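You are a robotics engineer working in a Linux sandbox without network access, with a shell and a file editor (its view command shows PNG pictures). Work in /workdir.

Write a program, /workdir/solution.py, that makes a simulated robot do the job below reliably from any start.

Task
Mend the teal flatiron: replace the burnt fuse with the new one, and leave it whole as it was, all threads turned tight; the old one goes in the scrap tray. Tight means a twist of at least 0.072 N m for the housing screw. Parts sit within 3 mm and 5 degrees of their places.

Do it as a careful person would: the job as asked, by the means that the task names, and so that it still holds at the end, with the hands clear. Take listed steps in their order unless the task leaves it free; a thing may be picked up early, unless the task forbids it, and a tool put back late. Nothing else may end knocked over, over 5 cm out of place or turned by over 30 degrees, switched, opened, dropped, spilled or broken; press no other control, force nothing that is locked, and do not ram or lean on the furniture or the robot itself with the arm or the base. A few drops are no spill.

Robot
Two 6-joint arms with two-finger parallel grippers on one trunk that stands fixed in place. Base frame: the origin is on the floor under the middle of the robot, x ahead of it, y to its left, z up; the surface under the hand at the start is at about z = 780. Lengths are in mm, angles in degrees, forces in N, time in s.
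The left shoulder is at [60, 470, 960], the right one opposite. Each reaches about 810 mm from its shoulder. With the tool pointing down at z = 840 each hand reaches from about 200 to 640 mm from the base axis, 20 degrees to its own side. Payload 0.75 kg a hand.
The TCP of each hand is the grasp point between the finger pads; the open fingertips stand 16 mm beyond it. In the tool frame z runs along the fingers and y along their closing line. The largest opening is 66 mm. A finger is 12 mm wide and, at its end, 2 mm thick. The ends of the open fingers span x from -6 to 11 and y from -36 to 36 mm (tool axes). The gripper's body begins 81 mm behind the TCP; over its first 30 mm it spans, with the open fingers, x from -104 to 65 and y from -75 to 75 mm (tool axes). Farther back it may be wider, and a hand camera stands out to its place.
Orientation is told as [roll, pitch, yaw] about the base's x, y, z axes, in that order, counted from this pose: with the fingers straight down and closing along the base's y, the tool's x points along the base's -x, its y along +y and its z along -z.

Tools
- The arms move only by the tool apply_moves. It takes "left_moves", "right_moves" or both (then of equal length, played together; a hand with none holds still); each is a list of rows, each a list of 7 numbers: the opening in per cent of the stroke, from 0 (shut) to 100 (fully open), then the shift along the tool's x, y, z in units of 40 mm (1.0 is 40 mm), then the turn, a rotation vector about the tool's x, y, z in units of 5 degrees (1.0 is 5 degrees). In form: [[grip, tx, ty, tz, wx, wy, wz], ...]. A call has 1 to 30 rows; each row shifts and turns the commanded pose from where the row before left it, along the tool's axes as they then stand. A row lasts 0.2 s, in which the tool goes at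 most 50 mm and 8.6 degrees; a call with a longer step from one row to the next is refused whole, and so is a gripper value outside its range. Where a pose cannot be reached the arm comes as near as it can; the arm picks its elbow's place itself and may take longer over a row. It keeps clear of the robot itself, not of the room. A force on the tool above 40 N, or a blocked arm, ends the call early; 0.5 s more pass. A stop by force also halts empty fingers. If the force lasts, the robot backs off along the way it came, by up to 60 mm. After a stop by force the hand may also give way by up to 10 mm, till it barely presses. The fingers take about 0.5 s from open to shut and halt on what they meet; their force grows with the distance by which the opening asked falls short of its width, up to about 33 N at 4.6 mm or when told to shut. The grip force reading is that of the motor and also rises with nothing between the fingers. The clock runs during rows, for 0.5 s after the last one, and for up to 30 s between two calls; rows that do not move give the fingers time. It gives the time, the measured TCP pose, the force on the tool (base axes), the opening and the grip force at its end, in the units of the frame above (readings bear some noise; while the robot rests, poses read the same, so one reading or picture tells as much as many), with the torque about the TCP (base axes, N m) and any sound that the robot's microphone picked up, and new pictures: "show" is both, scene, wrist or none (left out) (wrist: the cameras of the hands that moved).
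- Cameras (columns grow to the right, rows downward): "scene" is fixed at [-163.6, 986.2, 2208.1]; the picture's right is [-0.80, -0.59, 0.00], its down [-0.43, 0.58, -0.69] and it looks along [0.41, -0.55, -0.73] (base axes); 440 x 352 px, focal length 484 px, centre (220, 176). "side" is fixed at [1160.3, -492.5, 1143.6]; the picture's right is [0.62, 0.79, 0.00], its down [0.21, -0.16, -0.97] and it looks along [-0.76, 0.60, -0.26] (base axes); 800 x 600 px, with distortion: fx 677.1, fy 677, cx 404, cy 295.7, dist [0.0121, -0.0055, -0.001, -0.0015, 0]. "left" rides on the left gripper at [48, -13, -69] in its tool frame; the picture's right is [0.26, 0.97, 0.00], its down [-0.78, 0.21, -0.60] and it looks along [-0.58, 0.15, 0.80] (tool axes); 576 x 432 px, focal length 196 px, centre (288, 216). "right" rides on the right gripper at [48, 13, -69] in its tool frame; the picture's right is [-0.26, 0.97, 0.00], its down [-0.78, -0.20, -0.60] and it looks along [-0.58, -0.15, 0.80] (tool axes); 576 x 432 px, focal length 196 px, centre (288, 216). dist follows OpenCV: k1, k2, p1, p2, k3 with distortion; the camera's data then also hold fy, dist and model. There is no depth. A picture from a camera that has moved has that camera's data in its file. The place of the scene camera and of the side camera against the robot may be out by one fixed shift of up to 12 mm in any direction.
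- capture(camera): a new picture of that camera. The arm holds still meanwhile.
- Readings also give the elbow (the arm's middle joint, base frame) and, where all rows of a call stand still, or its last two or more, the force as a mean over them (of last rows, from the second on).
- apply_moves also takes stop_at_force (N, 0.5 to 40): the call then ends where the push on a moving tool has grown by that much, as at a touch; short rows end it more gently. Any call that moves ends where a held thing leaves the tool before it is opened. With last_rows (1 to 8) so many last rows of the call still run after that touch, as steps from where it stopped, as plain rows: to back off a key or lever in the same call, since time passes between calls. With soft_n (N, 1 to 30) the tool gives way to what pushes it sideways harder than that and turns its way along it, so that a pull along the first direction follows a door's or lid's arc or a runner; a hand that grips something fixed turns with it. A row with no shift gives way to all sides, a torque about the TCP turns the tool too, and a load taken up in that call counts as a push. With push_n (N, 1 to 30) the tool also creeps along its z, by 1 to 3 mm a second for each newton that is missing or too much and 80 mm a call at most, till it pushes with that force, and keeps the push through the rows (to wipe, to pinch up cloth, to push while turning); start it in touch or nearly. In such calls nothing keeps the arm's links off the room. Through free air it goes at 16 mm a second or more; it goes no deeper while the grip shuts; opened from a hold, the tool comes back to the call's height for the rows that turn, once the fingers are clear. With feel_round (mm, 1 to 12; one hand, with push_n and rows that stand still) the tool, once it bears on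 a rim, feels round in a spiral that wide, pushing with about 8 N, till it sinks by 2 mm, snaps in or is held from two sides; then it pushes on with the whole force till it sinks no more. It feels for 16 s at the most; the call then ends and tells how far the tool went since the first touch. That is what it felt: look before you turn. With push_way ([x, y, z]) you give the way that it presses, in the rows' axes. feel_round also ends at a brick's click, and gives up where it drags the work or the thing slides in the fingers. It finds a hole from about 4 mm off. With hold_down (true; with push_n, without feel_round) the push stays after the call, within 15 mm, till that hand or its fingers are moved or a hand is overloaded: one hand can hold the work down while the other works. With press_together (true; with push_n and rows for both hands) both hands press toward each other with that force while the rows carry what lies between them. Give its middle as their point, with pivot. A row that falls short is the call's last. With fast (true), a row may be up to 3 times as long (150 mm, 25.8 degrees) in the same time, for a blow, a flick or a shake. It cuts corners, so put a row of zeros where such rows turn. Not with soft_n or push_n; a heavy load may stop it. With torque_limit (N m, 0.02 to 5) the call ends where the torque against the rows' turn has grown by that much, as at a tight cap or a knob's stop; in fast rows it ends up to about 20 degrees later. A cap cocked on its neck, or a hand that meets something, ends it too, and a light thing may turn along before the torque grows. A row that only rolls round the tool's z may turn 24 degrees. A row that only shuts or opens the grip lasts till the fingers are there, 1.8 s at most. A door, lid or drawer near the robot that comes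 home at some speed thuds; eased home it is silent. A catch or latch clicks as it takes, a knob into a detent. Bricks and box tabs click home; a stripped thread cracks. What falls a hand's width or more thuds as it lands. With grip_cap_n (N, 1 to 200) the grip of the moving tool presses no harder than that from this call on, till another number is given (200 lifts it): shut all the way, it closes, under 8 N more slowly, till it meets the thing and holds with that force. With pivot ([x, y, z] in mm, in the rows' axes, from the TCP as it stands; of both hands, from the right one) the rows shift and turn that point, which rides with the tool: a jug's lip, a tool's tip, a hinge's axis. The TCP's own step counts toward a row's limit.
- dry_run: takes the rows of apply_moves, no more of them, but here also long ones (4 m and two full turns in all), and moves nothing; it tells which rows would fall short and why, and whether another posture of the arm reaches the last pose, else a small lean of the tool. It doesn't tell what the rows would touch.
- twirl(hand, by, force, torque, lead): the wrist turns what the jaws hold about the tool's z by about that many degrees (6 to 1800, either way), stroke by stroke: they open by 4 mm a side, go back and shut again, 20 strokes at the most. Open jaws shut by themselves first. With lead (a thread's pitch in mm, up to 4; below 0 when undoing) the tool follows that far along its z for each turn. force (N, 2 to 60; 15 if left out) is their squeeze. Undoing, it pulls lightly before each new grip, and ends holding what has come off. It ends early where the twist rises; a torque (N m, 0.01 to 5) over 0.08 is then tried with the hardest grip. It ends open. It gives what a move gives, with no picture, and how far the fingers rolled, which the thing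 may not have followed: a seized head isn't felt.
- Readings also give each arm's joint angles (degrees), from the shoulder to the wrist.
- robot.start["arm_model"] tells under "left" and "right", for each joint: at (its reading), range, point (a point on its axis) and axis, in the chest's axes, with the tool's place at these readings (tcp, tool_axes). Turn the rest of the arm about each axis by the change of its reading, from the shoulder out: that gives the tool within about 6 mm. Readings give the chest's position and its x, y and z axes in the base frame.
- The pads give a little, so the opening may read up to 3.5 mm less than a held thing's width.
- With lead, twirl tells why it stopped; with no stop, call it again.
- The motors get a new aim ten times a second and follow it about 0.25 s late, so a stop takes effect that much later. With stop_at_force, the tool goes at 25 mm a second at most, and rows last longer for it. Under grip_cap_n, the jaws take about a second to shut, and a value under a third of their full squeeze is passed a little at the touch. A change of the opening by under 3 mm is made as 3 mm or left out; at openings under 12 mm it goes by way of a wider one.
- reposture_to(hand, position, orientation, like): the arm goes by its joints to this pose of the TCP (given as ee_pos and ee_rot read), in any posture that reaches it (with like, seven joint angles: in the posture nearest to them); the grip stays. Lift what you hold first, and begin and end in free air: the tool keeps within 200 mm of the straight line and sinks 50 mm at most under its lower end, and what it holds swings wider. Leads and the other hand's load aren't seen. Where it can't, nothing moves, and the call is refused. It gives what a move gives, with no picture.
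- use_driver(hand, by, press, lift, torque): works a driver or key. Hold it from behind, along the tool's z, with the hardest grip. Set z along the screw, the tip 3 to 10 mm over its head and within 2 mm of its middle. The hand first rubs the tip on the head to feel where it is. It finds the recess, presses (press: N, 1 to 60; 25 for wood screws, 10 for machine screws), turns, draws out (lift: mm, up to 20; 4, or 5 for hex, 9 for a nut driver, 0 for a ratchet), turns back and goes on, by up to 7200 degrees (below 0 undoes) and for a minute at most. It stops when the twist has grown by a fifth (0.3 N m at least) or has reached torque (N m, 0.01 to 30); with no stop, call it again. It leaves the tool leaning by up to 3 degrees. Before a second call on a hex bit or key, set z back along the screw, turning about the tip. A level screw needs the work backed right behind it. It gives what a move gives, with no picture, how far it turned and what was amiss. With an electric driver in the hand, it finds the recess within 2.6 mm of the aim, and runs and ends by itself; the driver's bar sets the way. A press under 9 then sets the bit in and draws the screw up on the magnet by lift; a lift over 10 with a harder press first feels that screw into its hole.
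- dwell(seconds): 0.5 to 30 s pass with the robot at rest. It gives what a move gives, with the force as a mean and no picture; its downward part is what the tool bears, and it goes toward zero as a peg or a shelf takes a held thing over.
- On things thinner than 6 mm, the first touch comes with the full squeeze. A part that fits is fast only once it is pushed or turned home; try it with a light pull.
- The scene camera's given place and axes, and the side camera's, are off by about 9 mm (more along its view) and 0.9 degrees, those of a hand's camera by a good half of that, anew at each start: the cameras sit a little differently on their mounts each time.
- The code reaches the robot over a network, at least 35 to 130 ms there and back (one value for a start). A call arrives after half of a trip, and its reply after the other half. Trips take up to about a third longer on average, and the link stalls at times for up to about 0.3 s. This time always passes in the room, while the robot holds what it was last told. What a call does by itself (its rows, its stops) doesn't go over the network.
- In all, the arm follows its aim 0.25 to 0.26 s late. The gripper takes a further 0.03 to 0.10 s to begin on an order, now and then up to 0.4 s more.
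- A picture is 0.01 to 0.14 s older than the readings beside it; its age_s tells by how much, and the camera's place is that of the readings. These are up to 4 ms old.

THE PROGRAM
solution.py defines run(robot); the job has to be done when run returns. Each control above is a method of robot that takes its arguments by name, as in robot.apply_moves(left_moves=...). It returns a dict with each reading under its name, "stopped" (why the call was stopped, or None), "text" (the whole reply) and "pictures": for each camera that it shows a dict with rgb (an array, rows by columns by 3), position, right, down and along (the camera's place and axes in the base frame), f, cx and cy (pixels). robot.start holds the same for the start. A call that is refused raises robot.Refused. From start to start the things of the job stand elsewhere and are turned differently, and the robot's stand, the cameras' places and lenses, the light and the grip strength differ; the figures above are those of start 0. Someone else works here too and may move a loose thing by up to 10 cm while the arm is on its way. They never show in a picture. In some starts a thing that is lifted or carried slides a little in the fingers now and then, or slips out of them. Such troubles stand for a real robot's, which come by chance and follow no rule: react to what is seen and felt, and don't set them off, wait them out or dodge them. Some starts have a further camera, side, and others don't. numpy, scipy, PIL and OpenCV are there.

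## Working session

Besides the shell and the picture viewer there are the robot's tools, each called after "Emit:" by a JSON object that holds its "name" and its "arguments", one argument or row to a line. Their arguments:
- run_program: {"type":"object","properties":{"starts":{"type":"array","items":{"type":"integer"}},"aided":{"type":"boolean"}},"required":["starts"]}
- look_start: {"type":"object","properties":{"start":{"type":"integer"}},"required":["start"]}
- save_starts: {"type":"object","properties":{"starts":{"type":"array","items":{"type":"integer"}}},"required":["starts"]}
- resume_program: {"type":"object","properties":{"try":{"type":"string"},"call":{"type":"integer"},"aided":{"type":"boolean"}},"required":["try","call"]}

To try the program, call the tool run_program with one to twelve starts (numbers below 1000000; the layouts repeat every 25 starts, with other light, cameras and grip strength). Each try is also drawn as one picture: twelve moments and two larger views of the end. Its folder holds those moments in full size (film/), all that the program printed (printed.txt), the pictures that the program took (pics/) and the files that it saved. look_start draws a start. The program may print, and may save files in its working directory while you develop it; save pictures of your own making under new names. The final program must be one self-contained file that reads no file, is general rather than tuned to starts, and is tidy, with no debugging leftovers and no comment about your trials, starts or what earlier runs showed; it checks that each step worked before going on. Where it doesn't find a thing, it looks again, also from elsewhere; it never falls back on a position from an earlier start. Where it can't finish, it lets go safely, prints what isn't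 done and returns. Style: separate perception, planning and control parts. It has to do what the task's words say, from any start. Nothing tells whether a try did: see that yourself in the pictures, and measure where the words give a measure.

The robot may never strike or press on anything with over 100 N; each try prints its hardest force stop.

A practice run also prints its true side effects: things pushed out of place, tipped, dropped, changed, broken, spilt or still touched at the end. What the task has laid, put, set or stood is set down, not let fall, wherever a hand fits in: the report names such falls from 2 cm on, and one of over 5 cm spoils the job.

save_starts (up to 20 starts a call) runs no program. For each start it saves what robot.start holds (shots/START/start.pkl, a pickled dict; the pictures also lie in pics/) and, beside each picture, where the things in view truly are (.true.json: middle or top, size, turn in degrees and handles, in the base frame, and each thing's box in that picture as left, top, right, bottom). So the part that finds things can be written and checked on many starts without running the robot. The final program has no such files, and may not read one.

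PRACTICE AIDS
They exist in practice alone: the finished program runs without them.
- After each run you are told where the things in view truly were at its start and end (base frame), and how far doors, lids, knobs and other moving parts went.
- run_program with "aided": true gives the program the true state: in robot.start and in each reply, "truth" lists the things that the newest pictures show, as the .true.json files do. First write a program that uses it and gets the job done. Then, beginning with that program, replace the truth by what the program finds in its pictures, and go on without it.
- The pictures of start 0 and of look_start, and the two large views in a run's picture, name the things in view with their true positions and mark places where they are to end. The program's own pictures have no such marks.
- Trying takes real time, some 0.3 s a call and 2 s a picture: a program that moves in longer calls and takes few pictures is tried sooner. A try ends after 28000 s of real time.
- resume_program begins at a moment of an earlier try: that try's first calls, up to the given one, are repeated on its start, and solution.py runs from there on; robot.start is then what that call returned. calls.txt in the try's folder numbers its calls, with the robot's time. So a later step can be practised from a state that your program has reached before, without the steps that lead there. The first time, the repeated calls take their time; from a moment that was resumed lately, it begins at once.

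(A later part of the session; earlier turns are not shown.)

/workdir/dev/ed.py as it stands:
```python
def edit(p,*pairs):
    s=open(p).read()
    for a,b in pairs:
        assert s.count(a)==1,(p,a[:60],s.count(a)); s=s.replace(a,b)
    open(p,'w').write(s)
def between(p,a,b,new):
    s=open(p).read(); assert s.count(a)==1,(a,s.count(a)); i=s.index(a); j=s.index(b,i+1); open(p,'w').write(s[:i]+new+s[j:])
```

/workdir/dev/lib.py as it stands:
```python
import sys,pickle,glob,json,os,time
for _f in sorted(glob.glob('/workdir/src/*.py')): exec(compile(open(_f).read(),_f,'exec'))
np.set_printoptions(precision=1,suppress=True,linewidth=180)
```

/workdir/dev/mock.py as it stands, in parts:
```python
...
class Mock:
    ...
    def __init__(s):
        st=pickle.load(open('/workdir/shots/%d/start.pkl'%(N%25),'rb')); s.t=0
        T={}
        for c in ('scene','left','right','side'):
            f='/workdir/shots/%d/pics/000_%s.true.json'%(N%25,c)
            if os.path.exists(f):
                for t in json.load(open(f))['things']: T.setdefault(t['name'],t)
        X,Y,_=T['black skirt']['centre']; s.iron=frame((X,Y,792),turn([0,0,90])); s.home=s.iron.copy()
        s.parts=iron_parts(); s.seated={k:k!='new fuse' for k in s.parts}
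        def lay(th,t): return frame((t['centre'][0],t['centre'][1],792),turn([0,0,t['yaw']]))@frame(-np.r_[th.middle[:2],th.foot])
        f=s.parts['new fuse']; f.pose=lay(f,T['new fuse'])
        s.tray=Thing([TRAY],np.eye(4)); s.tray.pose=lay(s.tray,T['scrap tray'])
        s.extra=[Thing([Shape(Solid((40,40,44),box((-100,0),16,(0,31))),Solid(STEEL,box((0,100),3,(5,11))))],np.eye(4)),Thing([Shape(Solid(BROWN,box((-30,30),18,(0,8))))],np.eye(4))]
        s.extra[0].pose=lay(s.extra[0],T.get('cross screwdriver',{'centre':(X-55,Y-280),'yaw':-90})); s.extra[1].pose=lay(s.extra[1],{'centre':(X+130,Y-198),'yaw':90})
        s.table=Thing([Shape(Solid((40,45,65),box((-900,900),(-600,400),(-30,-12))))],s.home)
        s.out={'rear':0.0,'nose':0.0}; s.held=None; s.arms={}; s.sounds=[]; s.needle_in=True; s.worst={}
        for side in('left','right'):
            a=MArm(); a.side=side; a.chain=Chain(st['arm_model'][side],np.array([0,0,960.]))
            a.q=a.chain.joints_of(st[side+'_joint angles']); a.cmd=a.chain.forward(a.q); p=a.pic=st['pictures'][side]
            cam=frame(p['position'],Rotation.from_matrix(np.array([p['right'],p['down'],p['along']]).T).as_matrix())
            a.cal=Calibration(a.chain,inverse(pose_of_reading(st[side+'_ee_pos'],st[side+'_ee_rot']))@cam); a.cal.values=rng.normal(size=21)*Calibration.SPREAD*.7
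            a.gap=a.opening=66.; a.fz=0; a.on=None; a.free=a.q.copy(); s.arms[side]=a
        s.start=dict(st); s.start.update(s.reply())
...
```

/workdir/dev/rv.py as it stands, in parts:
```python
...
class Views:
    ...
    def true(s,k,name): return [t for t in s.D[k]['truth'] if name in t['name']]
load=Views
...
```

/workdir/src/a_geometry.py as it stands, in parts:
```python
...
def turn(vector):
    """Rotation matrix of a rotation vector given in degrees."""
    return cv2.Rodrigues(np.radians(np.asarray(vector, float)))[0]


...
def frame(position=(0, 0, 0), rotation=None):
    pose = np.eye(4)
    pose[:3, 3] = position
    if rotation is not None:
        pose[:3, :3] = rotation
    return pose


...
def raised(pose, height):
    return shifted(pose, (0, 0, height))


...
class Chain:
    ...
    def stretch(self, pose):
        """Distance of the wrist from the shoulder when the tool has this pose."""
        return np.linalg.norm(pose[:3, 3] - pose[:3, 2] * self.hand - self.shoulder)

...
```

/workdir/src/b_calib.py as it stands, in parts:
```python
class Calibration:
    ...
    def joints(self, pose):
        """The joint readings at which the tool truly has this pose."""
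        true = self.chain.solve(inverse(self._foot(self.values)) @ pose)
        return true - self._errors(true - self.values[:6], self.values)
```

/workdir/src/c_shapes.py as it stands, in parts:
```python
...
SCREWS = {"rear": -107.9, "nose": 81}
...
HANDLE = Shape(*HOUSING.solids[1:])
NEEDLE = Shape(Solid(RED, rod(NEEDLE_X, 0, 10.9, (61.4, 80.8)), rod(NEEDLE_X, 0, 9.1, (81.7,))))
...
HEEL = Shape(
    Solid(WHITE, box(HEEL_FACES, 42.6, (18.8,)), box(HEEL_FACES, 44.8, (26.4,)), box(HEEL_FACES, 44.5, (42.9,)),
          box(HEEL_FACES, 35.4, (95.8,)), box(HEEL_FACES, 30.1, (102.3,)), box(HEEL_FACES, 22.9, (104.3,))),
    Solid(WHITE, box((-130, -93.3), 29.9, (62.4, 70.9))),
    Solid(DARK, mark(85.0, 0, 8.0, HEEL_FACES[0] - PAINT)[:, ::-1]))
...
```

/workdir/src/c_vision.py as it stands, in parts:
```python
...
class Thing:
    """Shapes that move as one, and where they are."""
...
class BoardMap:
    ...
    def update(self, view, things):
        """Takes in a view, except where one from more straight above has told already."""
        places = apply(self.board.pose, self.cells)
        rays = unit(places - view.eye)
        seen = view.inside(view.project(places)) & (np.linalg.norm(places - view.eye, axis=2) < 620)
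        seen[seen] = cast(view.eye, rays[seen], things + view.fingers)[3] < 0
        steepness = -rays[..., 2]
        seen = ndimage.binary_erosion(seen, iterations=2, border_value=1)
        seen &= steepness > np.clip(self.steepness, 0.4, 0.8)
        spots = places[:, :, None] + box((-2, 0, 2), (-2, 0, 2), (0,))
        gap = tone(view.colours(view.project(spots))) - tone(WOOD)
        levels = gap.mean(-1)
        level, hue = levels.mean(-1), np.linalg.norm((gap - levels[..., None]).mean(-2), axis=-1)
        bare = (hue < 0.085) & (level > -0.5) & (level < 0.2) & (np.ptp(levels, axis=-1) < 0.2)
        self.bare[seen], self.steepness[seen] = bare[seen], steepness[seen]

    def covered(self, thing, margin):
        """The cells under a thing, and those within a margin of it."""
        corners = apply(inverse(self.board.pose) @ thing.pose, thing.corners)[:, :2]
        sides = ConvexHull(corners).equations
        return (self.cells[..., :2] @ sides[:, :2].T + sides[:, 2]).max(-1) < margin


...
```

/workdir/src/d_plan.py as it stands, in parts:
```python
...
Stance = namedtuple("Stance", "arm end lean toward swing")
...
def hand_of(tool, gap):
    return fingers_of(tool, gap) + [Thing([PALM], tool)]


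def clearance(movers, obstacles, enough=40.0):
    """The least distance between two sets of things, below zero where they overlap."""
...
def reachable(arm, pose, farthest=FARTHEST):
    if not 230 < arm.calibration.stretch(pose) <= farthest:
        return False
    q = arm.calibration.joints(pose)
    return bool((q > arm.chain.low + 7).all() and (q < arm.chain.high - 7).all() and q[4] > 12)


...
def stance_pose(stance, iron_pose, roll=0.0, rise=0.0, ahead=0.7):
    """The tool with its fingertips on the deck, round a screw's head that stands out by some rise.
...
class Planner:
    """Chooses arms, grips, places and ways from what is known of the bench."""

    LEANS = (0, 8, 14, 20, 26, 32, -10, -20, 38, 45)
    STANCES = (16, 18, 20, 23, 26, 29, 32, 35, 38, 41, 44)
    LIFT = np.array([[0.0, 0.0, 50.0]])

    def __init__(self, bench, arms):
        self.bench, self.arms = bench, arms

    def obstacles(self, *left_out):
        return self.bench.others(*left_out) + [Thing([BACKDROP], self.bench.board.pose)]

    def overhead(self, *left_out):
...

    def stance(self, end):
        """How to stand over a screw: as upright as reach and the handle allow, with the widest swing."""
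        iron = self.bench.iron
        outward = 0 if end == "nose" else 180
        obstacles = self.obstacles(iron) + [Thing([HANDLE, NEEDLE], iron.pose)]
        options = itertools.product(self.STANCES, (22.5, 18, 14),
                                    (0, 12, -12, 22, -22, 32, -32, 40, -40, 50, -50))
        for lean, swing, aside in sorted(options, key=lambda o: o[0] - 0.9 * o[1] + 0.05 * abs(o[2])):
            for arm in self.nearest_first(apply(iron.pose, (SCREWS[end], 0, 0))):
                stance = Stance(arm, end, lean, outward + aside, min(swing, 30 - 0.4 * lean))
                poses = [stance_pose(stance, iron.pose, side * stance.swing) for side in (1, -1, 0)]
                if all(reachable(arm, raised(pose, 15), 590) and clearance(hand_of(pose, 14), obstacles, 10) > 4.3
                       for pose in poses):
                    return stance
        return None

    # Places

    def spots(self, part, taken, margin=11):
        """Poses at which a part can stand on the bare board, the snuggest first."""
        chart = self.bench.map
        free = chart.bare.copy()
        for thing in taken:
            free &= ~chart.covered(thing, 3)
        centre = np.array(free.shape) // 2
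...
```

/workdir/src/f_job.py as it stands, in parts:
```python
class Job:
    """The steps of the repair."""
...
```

```bash
cd /workdir; cat > dev/stances.py <<'E'
exec(open('/workdir/dev/lib.py').read())
st=pickle.load(open('/workdir/shots/0/start.pkl','rb'))
class R: start=st; Refused=Exception
J=Job(R()); J.iron.shapes=[s for s in J.iron.shapes if s is not HEEL]
for X,Y in ((355,-17),(405,-17),(355,33),(405,33),(455,33),(355,83),(405,83),(455,83),(355,133),(405,133),(455,133),(505,133),(505,183)):
    J.iron.pose=J.bench.board.pose=frame((X,Y,792),turn([0,0,90])); o=[]
    for e in SCREWS:
        t=time.time(); s=J.planner.stance(e); p=stance_pose(s,J.iron.pose)
        o.append('%s %s l%d t%d s%.0f stretch %.0f q4 %.0f clear %.1f (%.1fs)'%(e,s.arm.side[0].upper(),s.lean,s.toward,s.swing,s.arm.calibration.stretch(p),s.arm.calibration.joints(p)[4],min(clearance(hand_of(stance_pose(s,J.iron.pose,r),14),[Thing([HANDLE,NEEDLE],J.iron.pose)]) for r in (-s.swing,s.swing)),time.time()-t))
    print((X,Y),' | '.join(o))
E
python3 dev/stances.py; for n in 125 126 127 128 129 130 133 135 137 142 147 148; do echo $n $(grep '<stance' runs/058_start$n/log.txt | grep rear | head -1 | cut -c14-); done; python3 dev/strk.py 058 | head -60
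```

```text
(355, -17) rear R l16 t180 s22 stretch 423 q4 48 clear 5.5 (0.0s) | nose L l16 t0 s22 stretch 466 q4 51 clear 6.4 (0.0s)
(405, -17) rear R l16 t180 s22 stretch 459 q4 52 clear 5.5 (0.0s) | nose L l16 t0 s22 stretch 499 q4 56 clear 6.4 (0.0s)
(355, 33) rear R l16 t180 s22 stretch 458 q4 50 clear 5.5 (0.0s) | nose L l16 t0 s22 stretch 430 q4 48 clear 6.4 (0.0s)
(405, 33) rear R l16 t180 s22 stretch 492 q4 55 clear 5.5 (0.0s) | nose L l16 t0 s22 stretch 466 q4 53 clear 6.4 (0.0s)
(455, 33) rear R l16 t180 s22 stretch 528 q4 62 clear 5.5 (0.0s) | nose L l16 t0 s22 stretch 504 q4 59 clear 6.4 (0.0s)
(355, 83) rear R l16 t180 s22 stretch 496 q4 54 clear 5.5 (0.0s) | nose L l16 t0 s22 stretch 398 q4 46 clear 6.4 (0.0s)
(405, 83) rear R l16 t180 s22 stretch 527 q4 60 clear 5.5 (0.0s) | nose L l16 t0 s22 stretch 436 q4 51 clear 6.4 (0.0s)
(455, 83) rear R l16 t180 s22 stretch 561 q4 67 clear 5.5 (0.0s) | nose L l16 t0 s22 stretch 477 q4 56 clear 6.4 (0.0s)
(355, 133) rear R l16 t180 s22 stretch 536 q4 60 clear 5.5 (0.0s) | nose L l16 t0 s22 stretch 369 q4 45 clear 6.4 (0.0s)
(405, 133) rear R l16 t180 s22 stretch 565 q4 67 clear 5.5 (0.0s) | nose L l16 t0 s22 stretch 410 q4 50 clear 6.4 (0.0s)
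(455, 133) rear R l20 t180 s22 stretch 585 q4 70 clear 6.3 (0.0s) | nose L l16 t0 s22 stretch 453 q4 55 clear 6.4 (0.0s)
(505, 133) rear R l29 t168 s18 stretch 583 q4 59 clear 7.6 (0.1s) | nose L l16 t0 s22 stretch 497 q4 61 clear 6.4 (0.0s)
(505, 183) rear R l38 t158 s15 stretch 581 q4 45 clear 6.9 (0.1s) | nose L l16 t0 s22 stretch 479 q4 60 clear 6.4 (0.0s)
125 <stance stance(right rear lean 16 to 180 sw 22.5)
126 <stance stance(right rear lean 16 to 180 sw 22.5)
127 <stance stance(right rear lean 16 to 180 sw 22.5)
128 <stance stance(right rear lean 16 to 180 sw 22.5)
129 <stance stance(right rear lean 16 to 180 sw 22.5)
130 <stance stance(right rear lean 16 to 180 sw 22.5)
133 <stance stance(right rear lean 29 to 168 sw 18.4)
135 <stance stance(right rear lean 16 to 180 sw 22.5)
137 <stance stance(right rear lean 16 to 180 sw 22.5)
142 <stance stance(right rear lean 18 to 180 sw 22.5)
147 <stance stance(right rear lean 41 to 168 sw 13.599999999999998)
148 <stance stance(right rear lean 16 to 180 sw 22.5)
125 left nose lean 16 to 0 sw 22.5         n 34 miss  3 dt 7.8 step sd [0.3 0.5 0.7] stretch 505 q [ -37.   34.   78.  -15.   59. -108.]
125 right rear lean 16 to 180 sw 22.5      n 32 miss  2 dt 7.8 step sd [0.5 0.6 0.5] stretch 530 q [ 40.  39.  69.  14.  62. 141.]
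126 left nose lean 16 to 0 sw 22.5         n 20 miss  0 dt 7.7 step sd [0.4 0.3 0.2] stretch 504 q [ -45.   34.   79.  -12.   57. -148.]
126 right rear lean 16 to 180 sw 22.5      n 20 miss  0 dt 7.8 step sd [0.2 0.3 0.2] stretch 457 q [39. 25. 93. 16. 51. 97.]
127 left nose lean 16 to 0 sw 22.5         n 31 miss  1 dt 7.6 step sd [0.3 0.5 0.4] stretch 462 q [ -50.   26.   92.  -14.   48. -119.]
127 right rear lean 16 to 180 sw 22.5      n 35 miss  2 dt 7.8 step sd [0.4 0.6 0.6] stretch 424 q [ 44.  19. 103.  16.  47. 131.]
128 left nose lean 16 to 0 sw 22.5         n 17 miss  0 dt 7.8 step sd [0.2 0.3 0.3] stretch 479 q [ -30.   29.   87.  -20.   58. -135.]
128 right rear lean 16 to 180 sw 22.5      n 18 miss  2 dt 7.8 step sd [0.4 0.8 1.1] stretch 560 q [ 44.  46.  56.  14.  67. 103.]
129 left nose lean 16 to 0 sw 22.5         n 36 miss  1 dt 7.8 step sd [0.3 0.5 0.4] stretch 466 q [ -41.   27.   91.  -15.   53. -114.]
129 right rear lean 16 to 180 sw 22.5      n 33 miss  1 dt 7.8 step sd [0.2 0.5 0.3] stretch 499 q [ 44.  33.  80.  13.  57. 136.]
130 left nose lean 16 to 0 sw 22.5         n 39 miss  4 dt 7.8 step sd [0.4 0.5 0.5] stretch 369 q [-34.  11. 116. -19.  44. -90.]
130 right rear lean 16 to 180 sw 22.5      n 31 miss  2 dt 7.7 step sd [0.4 0.6 0.4] stretch 541 q [ 54.  41.  65.  13.  63. 155.]
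133 left nose lean 16 to 0 sw 22.5         n 33 miss  4 dt 7.7 step sd [0.3 1.1 0.3] stretch 490 q [-23.  31.  83. -19.  58. -92.]
133 right rear lean 29 to 168 sw 18.4      n 39 miss 29 dt 7.9 step sd [0.7 1.1 2. ] stretch 587 q [ 42.  56.  40.  20.  61. 125.]
133 right rear lean 29 to 158 sw 18.4      n 11 miss 24 dt 8.0 step sd [0.8 0.9 0.9] stretch 583 q [ 44.  54.  43.  15.  57. 165.]
135 left nose lean 16 to 0 sw 22.5         n 40 miss  2 dt 7.8 step sd [0.4 0.4 0.3] stretch 430 q [ -46.   21.  101.  -14.   47. -112.]
135 right rear lean 16 to 180 sw 22.5      n 33 miss  1 dt 7.6 step sd [0.4 0.5 0.4] stretch 465 q [ 50.  27.  91.  11.  51. 147.]
137 left nose lean 16 to 0 sw 22.5         n 17 miss  0 dt 7.8 step sd [0.2 0.5 0.3] stretch 413 q [ -29.   18.  105.  -18.   52. -133.]
137 right rear lean 16 to 180 sw 22.5      n 17 miss  1 dt 8.1 step sd [0.7 0.8 1.1] stretch 567 q [ 52.  48.  53.   9.  67. 117.]
142 left nose lean 16 to 0 sw 22.5         n 17 miss  0 dt 7.8 step sd [0.4 0.5 0.5] stretch 457 q [ -26.   25.   93.  -17.   56. -128.]
142 right rear lean 18 to 180 sw 22.5      n 14 miss 28 dt 7.4 step sd [0.8 1.  2.8] stretch 586 q [ 46.  54.  41.  16.  71. 114.]
147 left nose lean 16 to 0 sw 22.5         n 17 miss  3 dt 7.8 step sd [0.1 0.3 0.2] stretch 482 q [ -19.   29.   86.  -16.   61. -116.]
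147 right rear lean 41 to 168 sw 13.599999 n 49 miss 10 dt 7.9 step sd [0.7 0.7 1.4] stretch 591 q [ 44.  60.  37.  28.  52. 124.]
148 left nose lean 16 to 0 sw 22.5         n 16 miss  0 dt 7.8 step sd [0.1 0.4 0.2] stretch 397 q [ -38.   15.  109.  -20.   46. -136.]
148 right rear lean 16 to 180 sw 22.5      n 17 miss  0 dt 7.6 step sd [0.3 0.5 0.3] stretch 491 q [ 52.  31.  83.  14.  51. 113.]
```

```bash
cd /workdir; python3 - <<'E'
exec(open('dev/ed.py').read())
between('src/d_plan.py','    def stance(self, end):','    # Places','''    def stance(self, end):
        """How to stand over a screw: upright and with a wide swing, but the arm bent, as a stretched one shakes."""
        iron, options = self.bench.iron, []
        obstacles = self.obstacles(iron) + [Thing([HANDLE, NEEDLE], iron.pose)]
        for arm, lean, swing, aside in itertools.product(self.arms, range(16, 45, 2), (22.5, 18, 14), range(-50, 51, 10)):
            stance = Stance(arm, end, lean, aside + 180 * (end == "rear"), min(swing, 30 - 0.4 * lean))
            strain = max(arm.calibration.stretch(stance_pose(stance, iron.pose)) - 540, 0)
            options.append((lean - 0.9 * stance.swing + 0.1 * abs(aside) + 0.02 * strain ** 2, stance))
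        for _, stance in sorted(options, key=lambda option: option[0]):
            poses = [stance_pose(stance, iron.pose, side * stance.swing) for side in (1, -1, 0)]
            if all(reachable(stance.arm, raised(pose, 15)) and clearance(hand_of(pose, 14), obstacles, 10) > 4.3
                   for pose in poses):
                return stance
        return None

''')
edit('src/d_plan.py',('    STANCES = (16, 18, 20, 23, 26, 29, 32, 35, 38, 41, 44)\n',''))
edit('src/c_vision.py',('''        """Takes in a view, except where one from more straight above has told already."""
''','''        """Takes in a view, except where one from more straight above has told already, or a thing's shade lies."""
'''),('''        seen &= steepness > np.clip(self.steepness, 0.4, 0.8)
''','''        seen &= steepness > np.clip(self.steepness, 0.4, 0.8)
        for thing in things:
            seen &= ~(self.bare & self.covered(thing, 0.12 * thing.size + 5))
'''),('''(level > -0.5) & (level < 0.2) & (np.ptp(levels, axis=-1) < 0.2)
        self.bare[seen], self.steepness[seen] = bare[seen], steepness[seen]
''','''(level > -0.8) & (level < 0.2) & (np.ptp(levels, axis=-1) < 0.2)
        self.bare[seen], self.steepness[seen] = bare[seen], steepness[seen]
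        self.bare = np.pad(self.bare[2:-2, 2:-2], 2, mode="edge")
'''))
E
python3 dev/stances.py; python3 dev/chart.py 058_start126 058_start128 058_start125 058_start127 058_start133 058_start147
```

```text
(355, -17) rear R l16 t180 s22 stretch 423 q4 48 clear 5.5 (0.1s) | nose L l16 t0 s22 stretch 466 q4 51 clear 6.4 (0.1s)
(405, -17) rear R l16 t180 s22 stretch 459 q4 52 clear 5.5 (0.1s) | nose L l16 t0 s22 stretch 499 q4 56 clear 6.4 (0.1s)
(355, 33) rear R l16 t180 s22 stretch 458 q4 50 clear 5.5 (0.1s) | nose L l16 t0 s22 stretch 430 q4 48 clear 6.4 (0.1s)
(405, 33) rear R l16 t180 s22 stretch 492 q4 55 clear 5.5 (0.1s) | nose L l16 t0 s22 stretch 466 q4 53 clear 6.4 (0.1s)
(455, 33) rear R l16 t180 s22 stretch 528 q4 62 clear 5.5 (0.1s) | nose L l16 t0 s22 stretch 504 q4 59 clear 6.4 (0.1s)
(355, 83) rear R l16 t180 s22 stretch 496 q4 54 clear 5.5 (0.1s) | nose L l16 t0 s22 stretch 398 q4 46 clear 6.4 (0.1s)
(405, 83) rear R l16 t180 s22 stretch 527 q4 60 clear 5.5 (0.1s) | nose L l16 t0 s22 stretch 436 q4 51 clear 6.4 (0.1s)
(455, 83) rear R l18 t170 s22 stretch 548 q4 61 clear 5.0 (0.1s) | nose L l16 t0 s22 stretch 477 q4 56 clear 6.4 (0.1s)
(355, 133) rear R l16 t180 s22 stretch 536 q4 60 clear 5.5 (0.1s) | nose L l16 t0 s22 stretch 369 q4 45 clear 6.4 (0.1s)
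(405, 133) rear R l20 t180 s22 stretch 553 q4 61 clear 6.3 (0.1s) | nose L l16 t0 s22 stretch 410 q4 50 clear 6.4 (0.1s)
(455, 133) rear R l28 t170 s19 stretch 553 q4 52 clear 7.8 (0.1s) | nose L l16 t0 s22 stretch 453 q4 55 clear 6.4 (0.1s)
(505, 133) rear R l36 t160 s16 stretch 554 q4 43 clear 7.1 (0.1s) | nose L l16 t0 s22 stretch 497 q4 61 clear 6.4 (0.1s)
(505, 183) rear R l44 t130 s12 stretch 559 q4 30 clear 5.5 (0.1s) | nose L l16 t0 s22 stretch 479 q4 60 clear 6.4 (0.1s)
```

View /workdir/v/m.png

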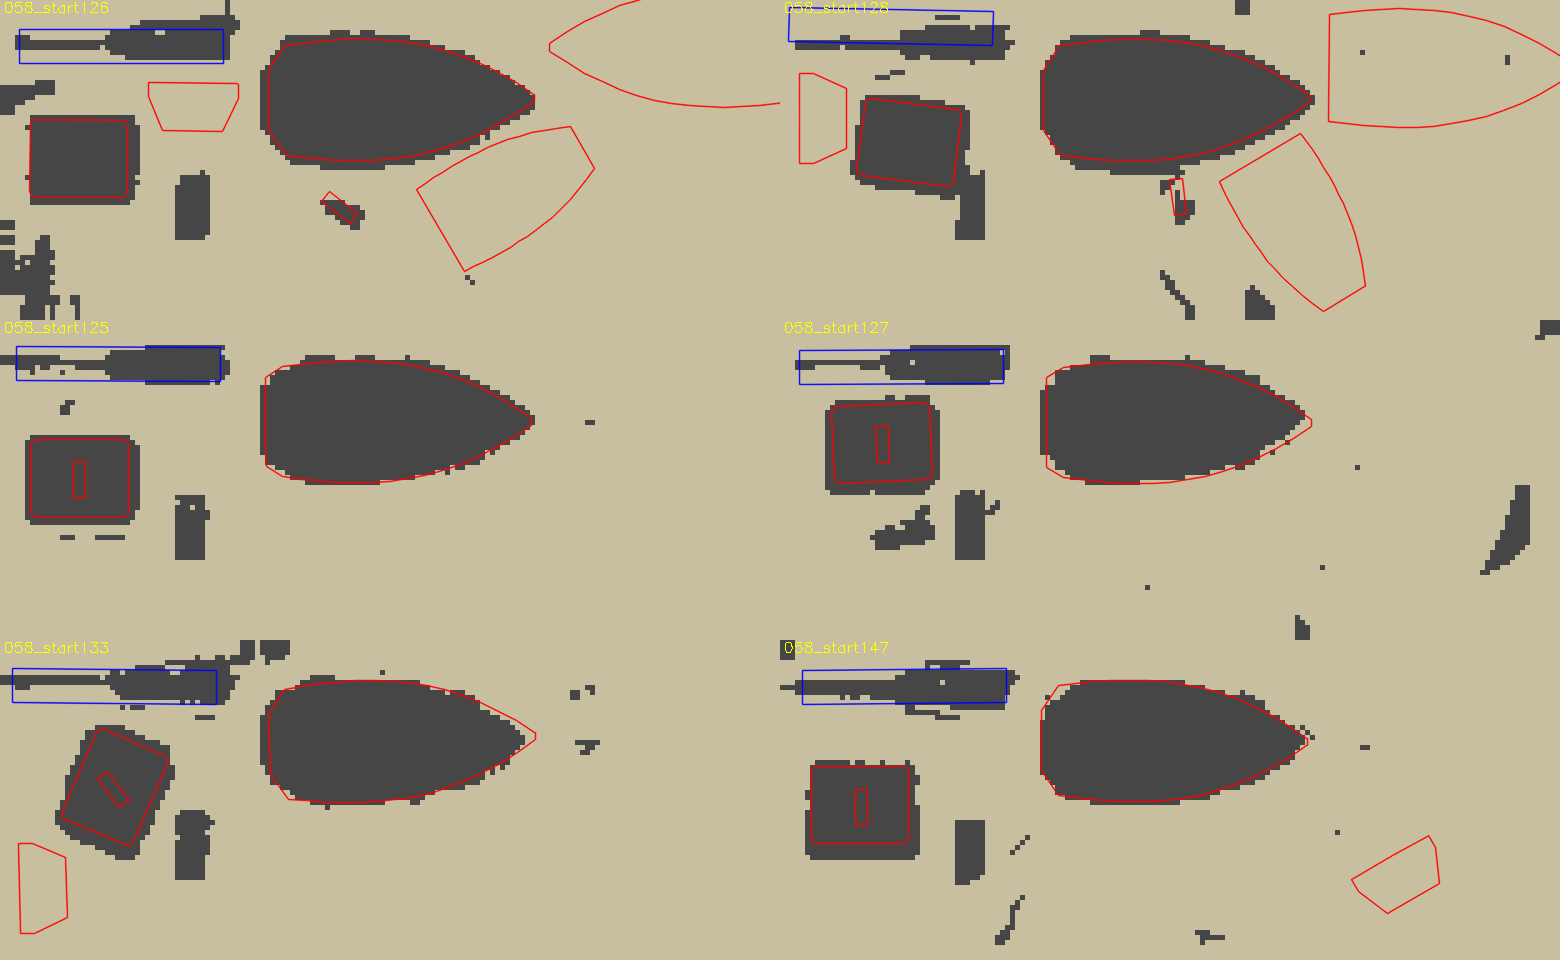

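```bash
cd /workdir; python3 - <<'E'
exec(open('dev/ed.py').read())
edit('src/c_vision.py',('''(level < 0.2) & (np.ptp(levels, axis=-1) < 0.2)
        self.bare[seen], self.steepness[seen] = bare[seen], steepness[seen]
        self.bare = np.pad(self.bare[2:-2, 2:-2], 2, mode="edge")
''','''(level < 0.2) & ((hue < 0.05) | (np.ptp(levels, axis=-1) < 0.2))
        self.bare[seen], self.steepness[seen] = bare[seen], steepness[seen]
        blots = ndimage.label(~self.bare, np.ones((3, 3)))[0]
        self.bare |= np.bincount(blots.ravel())[blots] < 6
        self.bare = np.pad(self.bare[2:-2, 2:-2], 2, mode="edge")
'''))
import json
for c in ('scene','side','left'):
  for n in (0,3,5):
    try: print(c,n,[t['name'] for t in json.load(open('shots/%d/pics/000_%s.true.json'%(n,c)))['things'] if 'screw' in t['name'] or 'needle' in t['name']])
    except Exception as e: print(c,n,'-')
E
python3 - <<'E'
import pickle
m=pickle.load(open('/workdir/shots/0/start.pkl','rb'))['arm_model']['left']; print(m['range'])
E
python3 dev/chart.py 058_start126 058_start128 058_start125 058_start127 058_start133 058_start147; ls runs/058_start147/pics | head -8
```

```text
scene 0 ['housing screw', 'red steam needle', 'cross screwdriver']
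scene 3 ['housing screw', 'red steam needle', 'cross screwdriver']
scene 5 ['housing screw', 'red steam needle', 'cross screwdriver']
side 0 ['housing screw', 'red steam needle', 'cross screwdriver']
side 3 ['housing screw', 'red steam needle', 'cross screwdriver']
side 5 ['housing screw', 'red steam needle', 'cross screwdriver']
left 0 ['housing screw', 'red steam needle', 'cross screwdriver']
left 3 ['housing screw', 'red steam needle', 'cross screwdriver']
left 5 ['housing screw', 'red steam needle', 'cross screwdriver']
[[-175.0, 175.0], [-104.0, 70.0], [0.0, 0.0], [2.0, 178.0], [-175.0, 175.0], [-105.0, 126.0], [-175.0, 175.0]]
000_left.json
000_left.png
000_right.json
000_right.png
000_scene.json
000_scene.png
000_side.json
000_side.png
```

View /workdir/v/m.png

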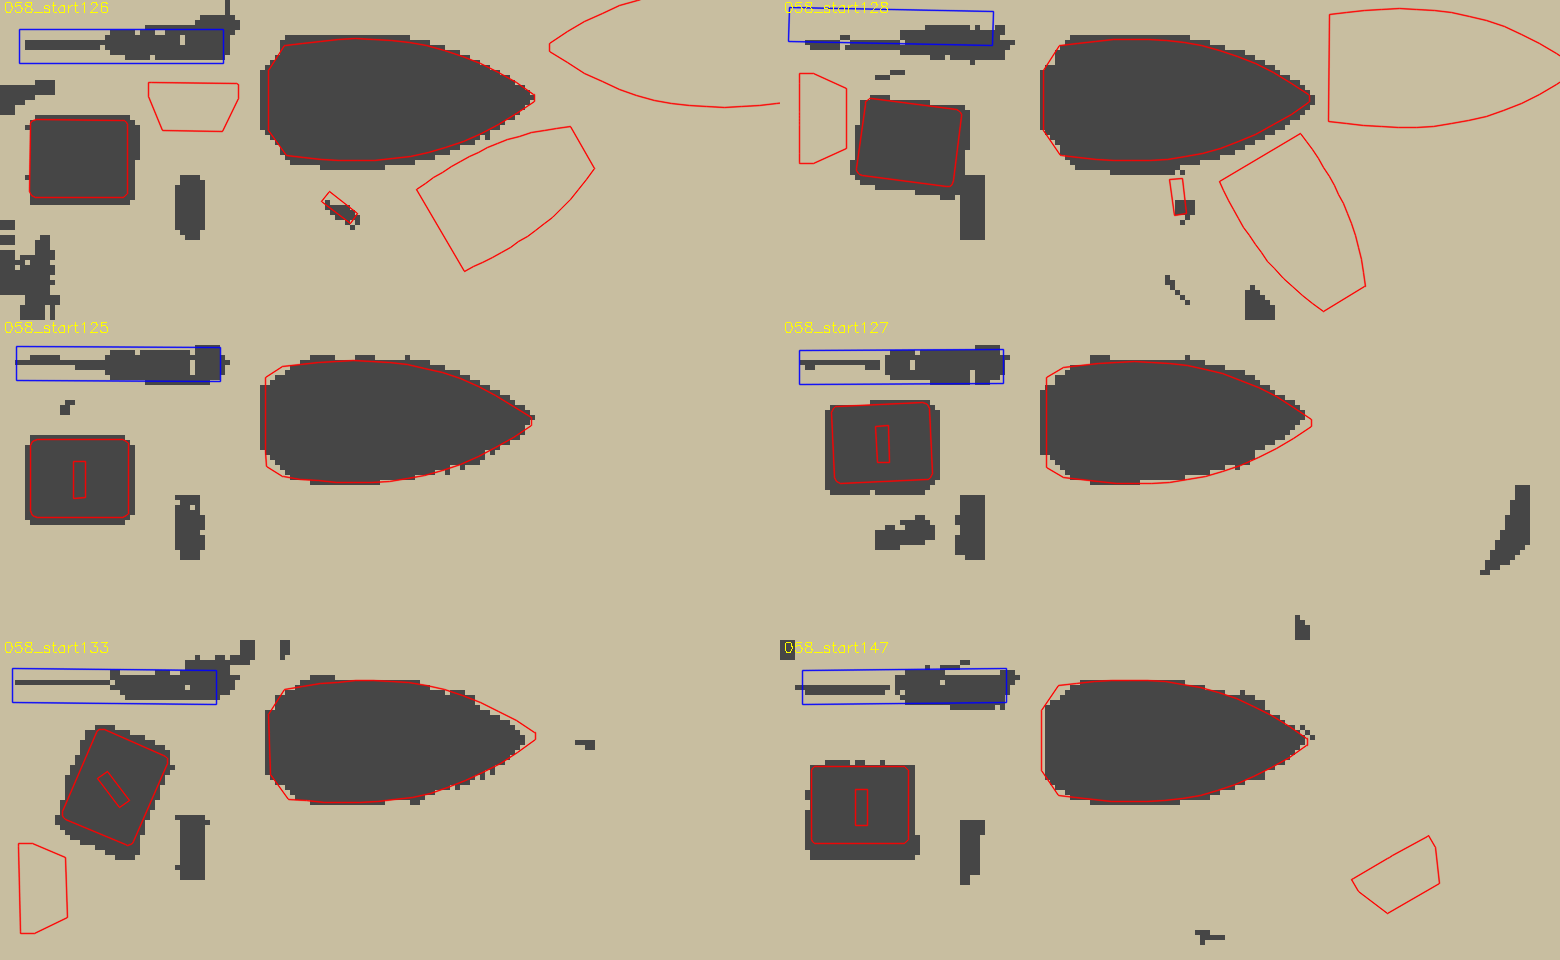

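```bash
cd /workdir; ls; ls dev src bak; wc -l src/*
```

```text
__pycache__
bak
data
dev
mock
pics
runs
shots
solution.py
src
start0
v
bak:
00
01
02
03
04
05

dev:
allplans.sh
an2.py
an3.py
an4.py
an5.py
an6.py
an7.py
an8.py
b_cand.py
build.sh
cal5.py
chart.py
e1.py
e10.py
e11.py
e12.py
e13.py
e14.py
e15.py
e16.py
e17.py
e18.py
e19.py
e2.py
e20.py
e21.py
e22.py
e23.py
e24.py
e25.py
e26.py
e27.py
e28.py
e29.py
e3.py
e30.py
e31.py
e32.py
e33.py
e34.py
e35.py
e36.py
e37.py
e38.py
e39.py
e4.py
e40.py
e41.py
e42.py
e43.py
e44.py
e45.py
e46.py
e5.py
e6.py
e7.py
e8.py
e9.py
ed.py
fitcal.py
fitdims.py
fitted.py
kin.py
last.sh
lg.sh
lib.py
mk.sh
mk2.sh
mock.py
mockx.sh
mont.py
old_control.py
plans.py
rect.py
rv.py
sfm.py
sl.sh
sl2.sh
stances.py
strk.py
sysid.py
t1.py
t2.py
t3.py
t4.py
tmp.py
tr.py
trace.py
turns.py
vis.py
vt.py
x2.py
xlib.py

src:
a_geometry.py
b_calib.py
c_shapes.py
c_vision.py
d_plan.py
e_arm.py
f_job.py
   127 src/a_geometry.py
    43 src/b_calib.py
   189 src/c_shapes.py
   445 src/c_vision.py
   424 src/d_plan.py
   210 src/e_arm.py
   694 src/f_job.py
  2132 total
```

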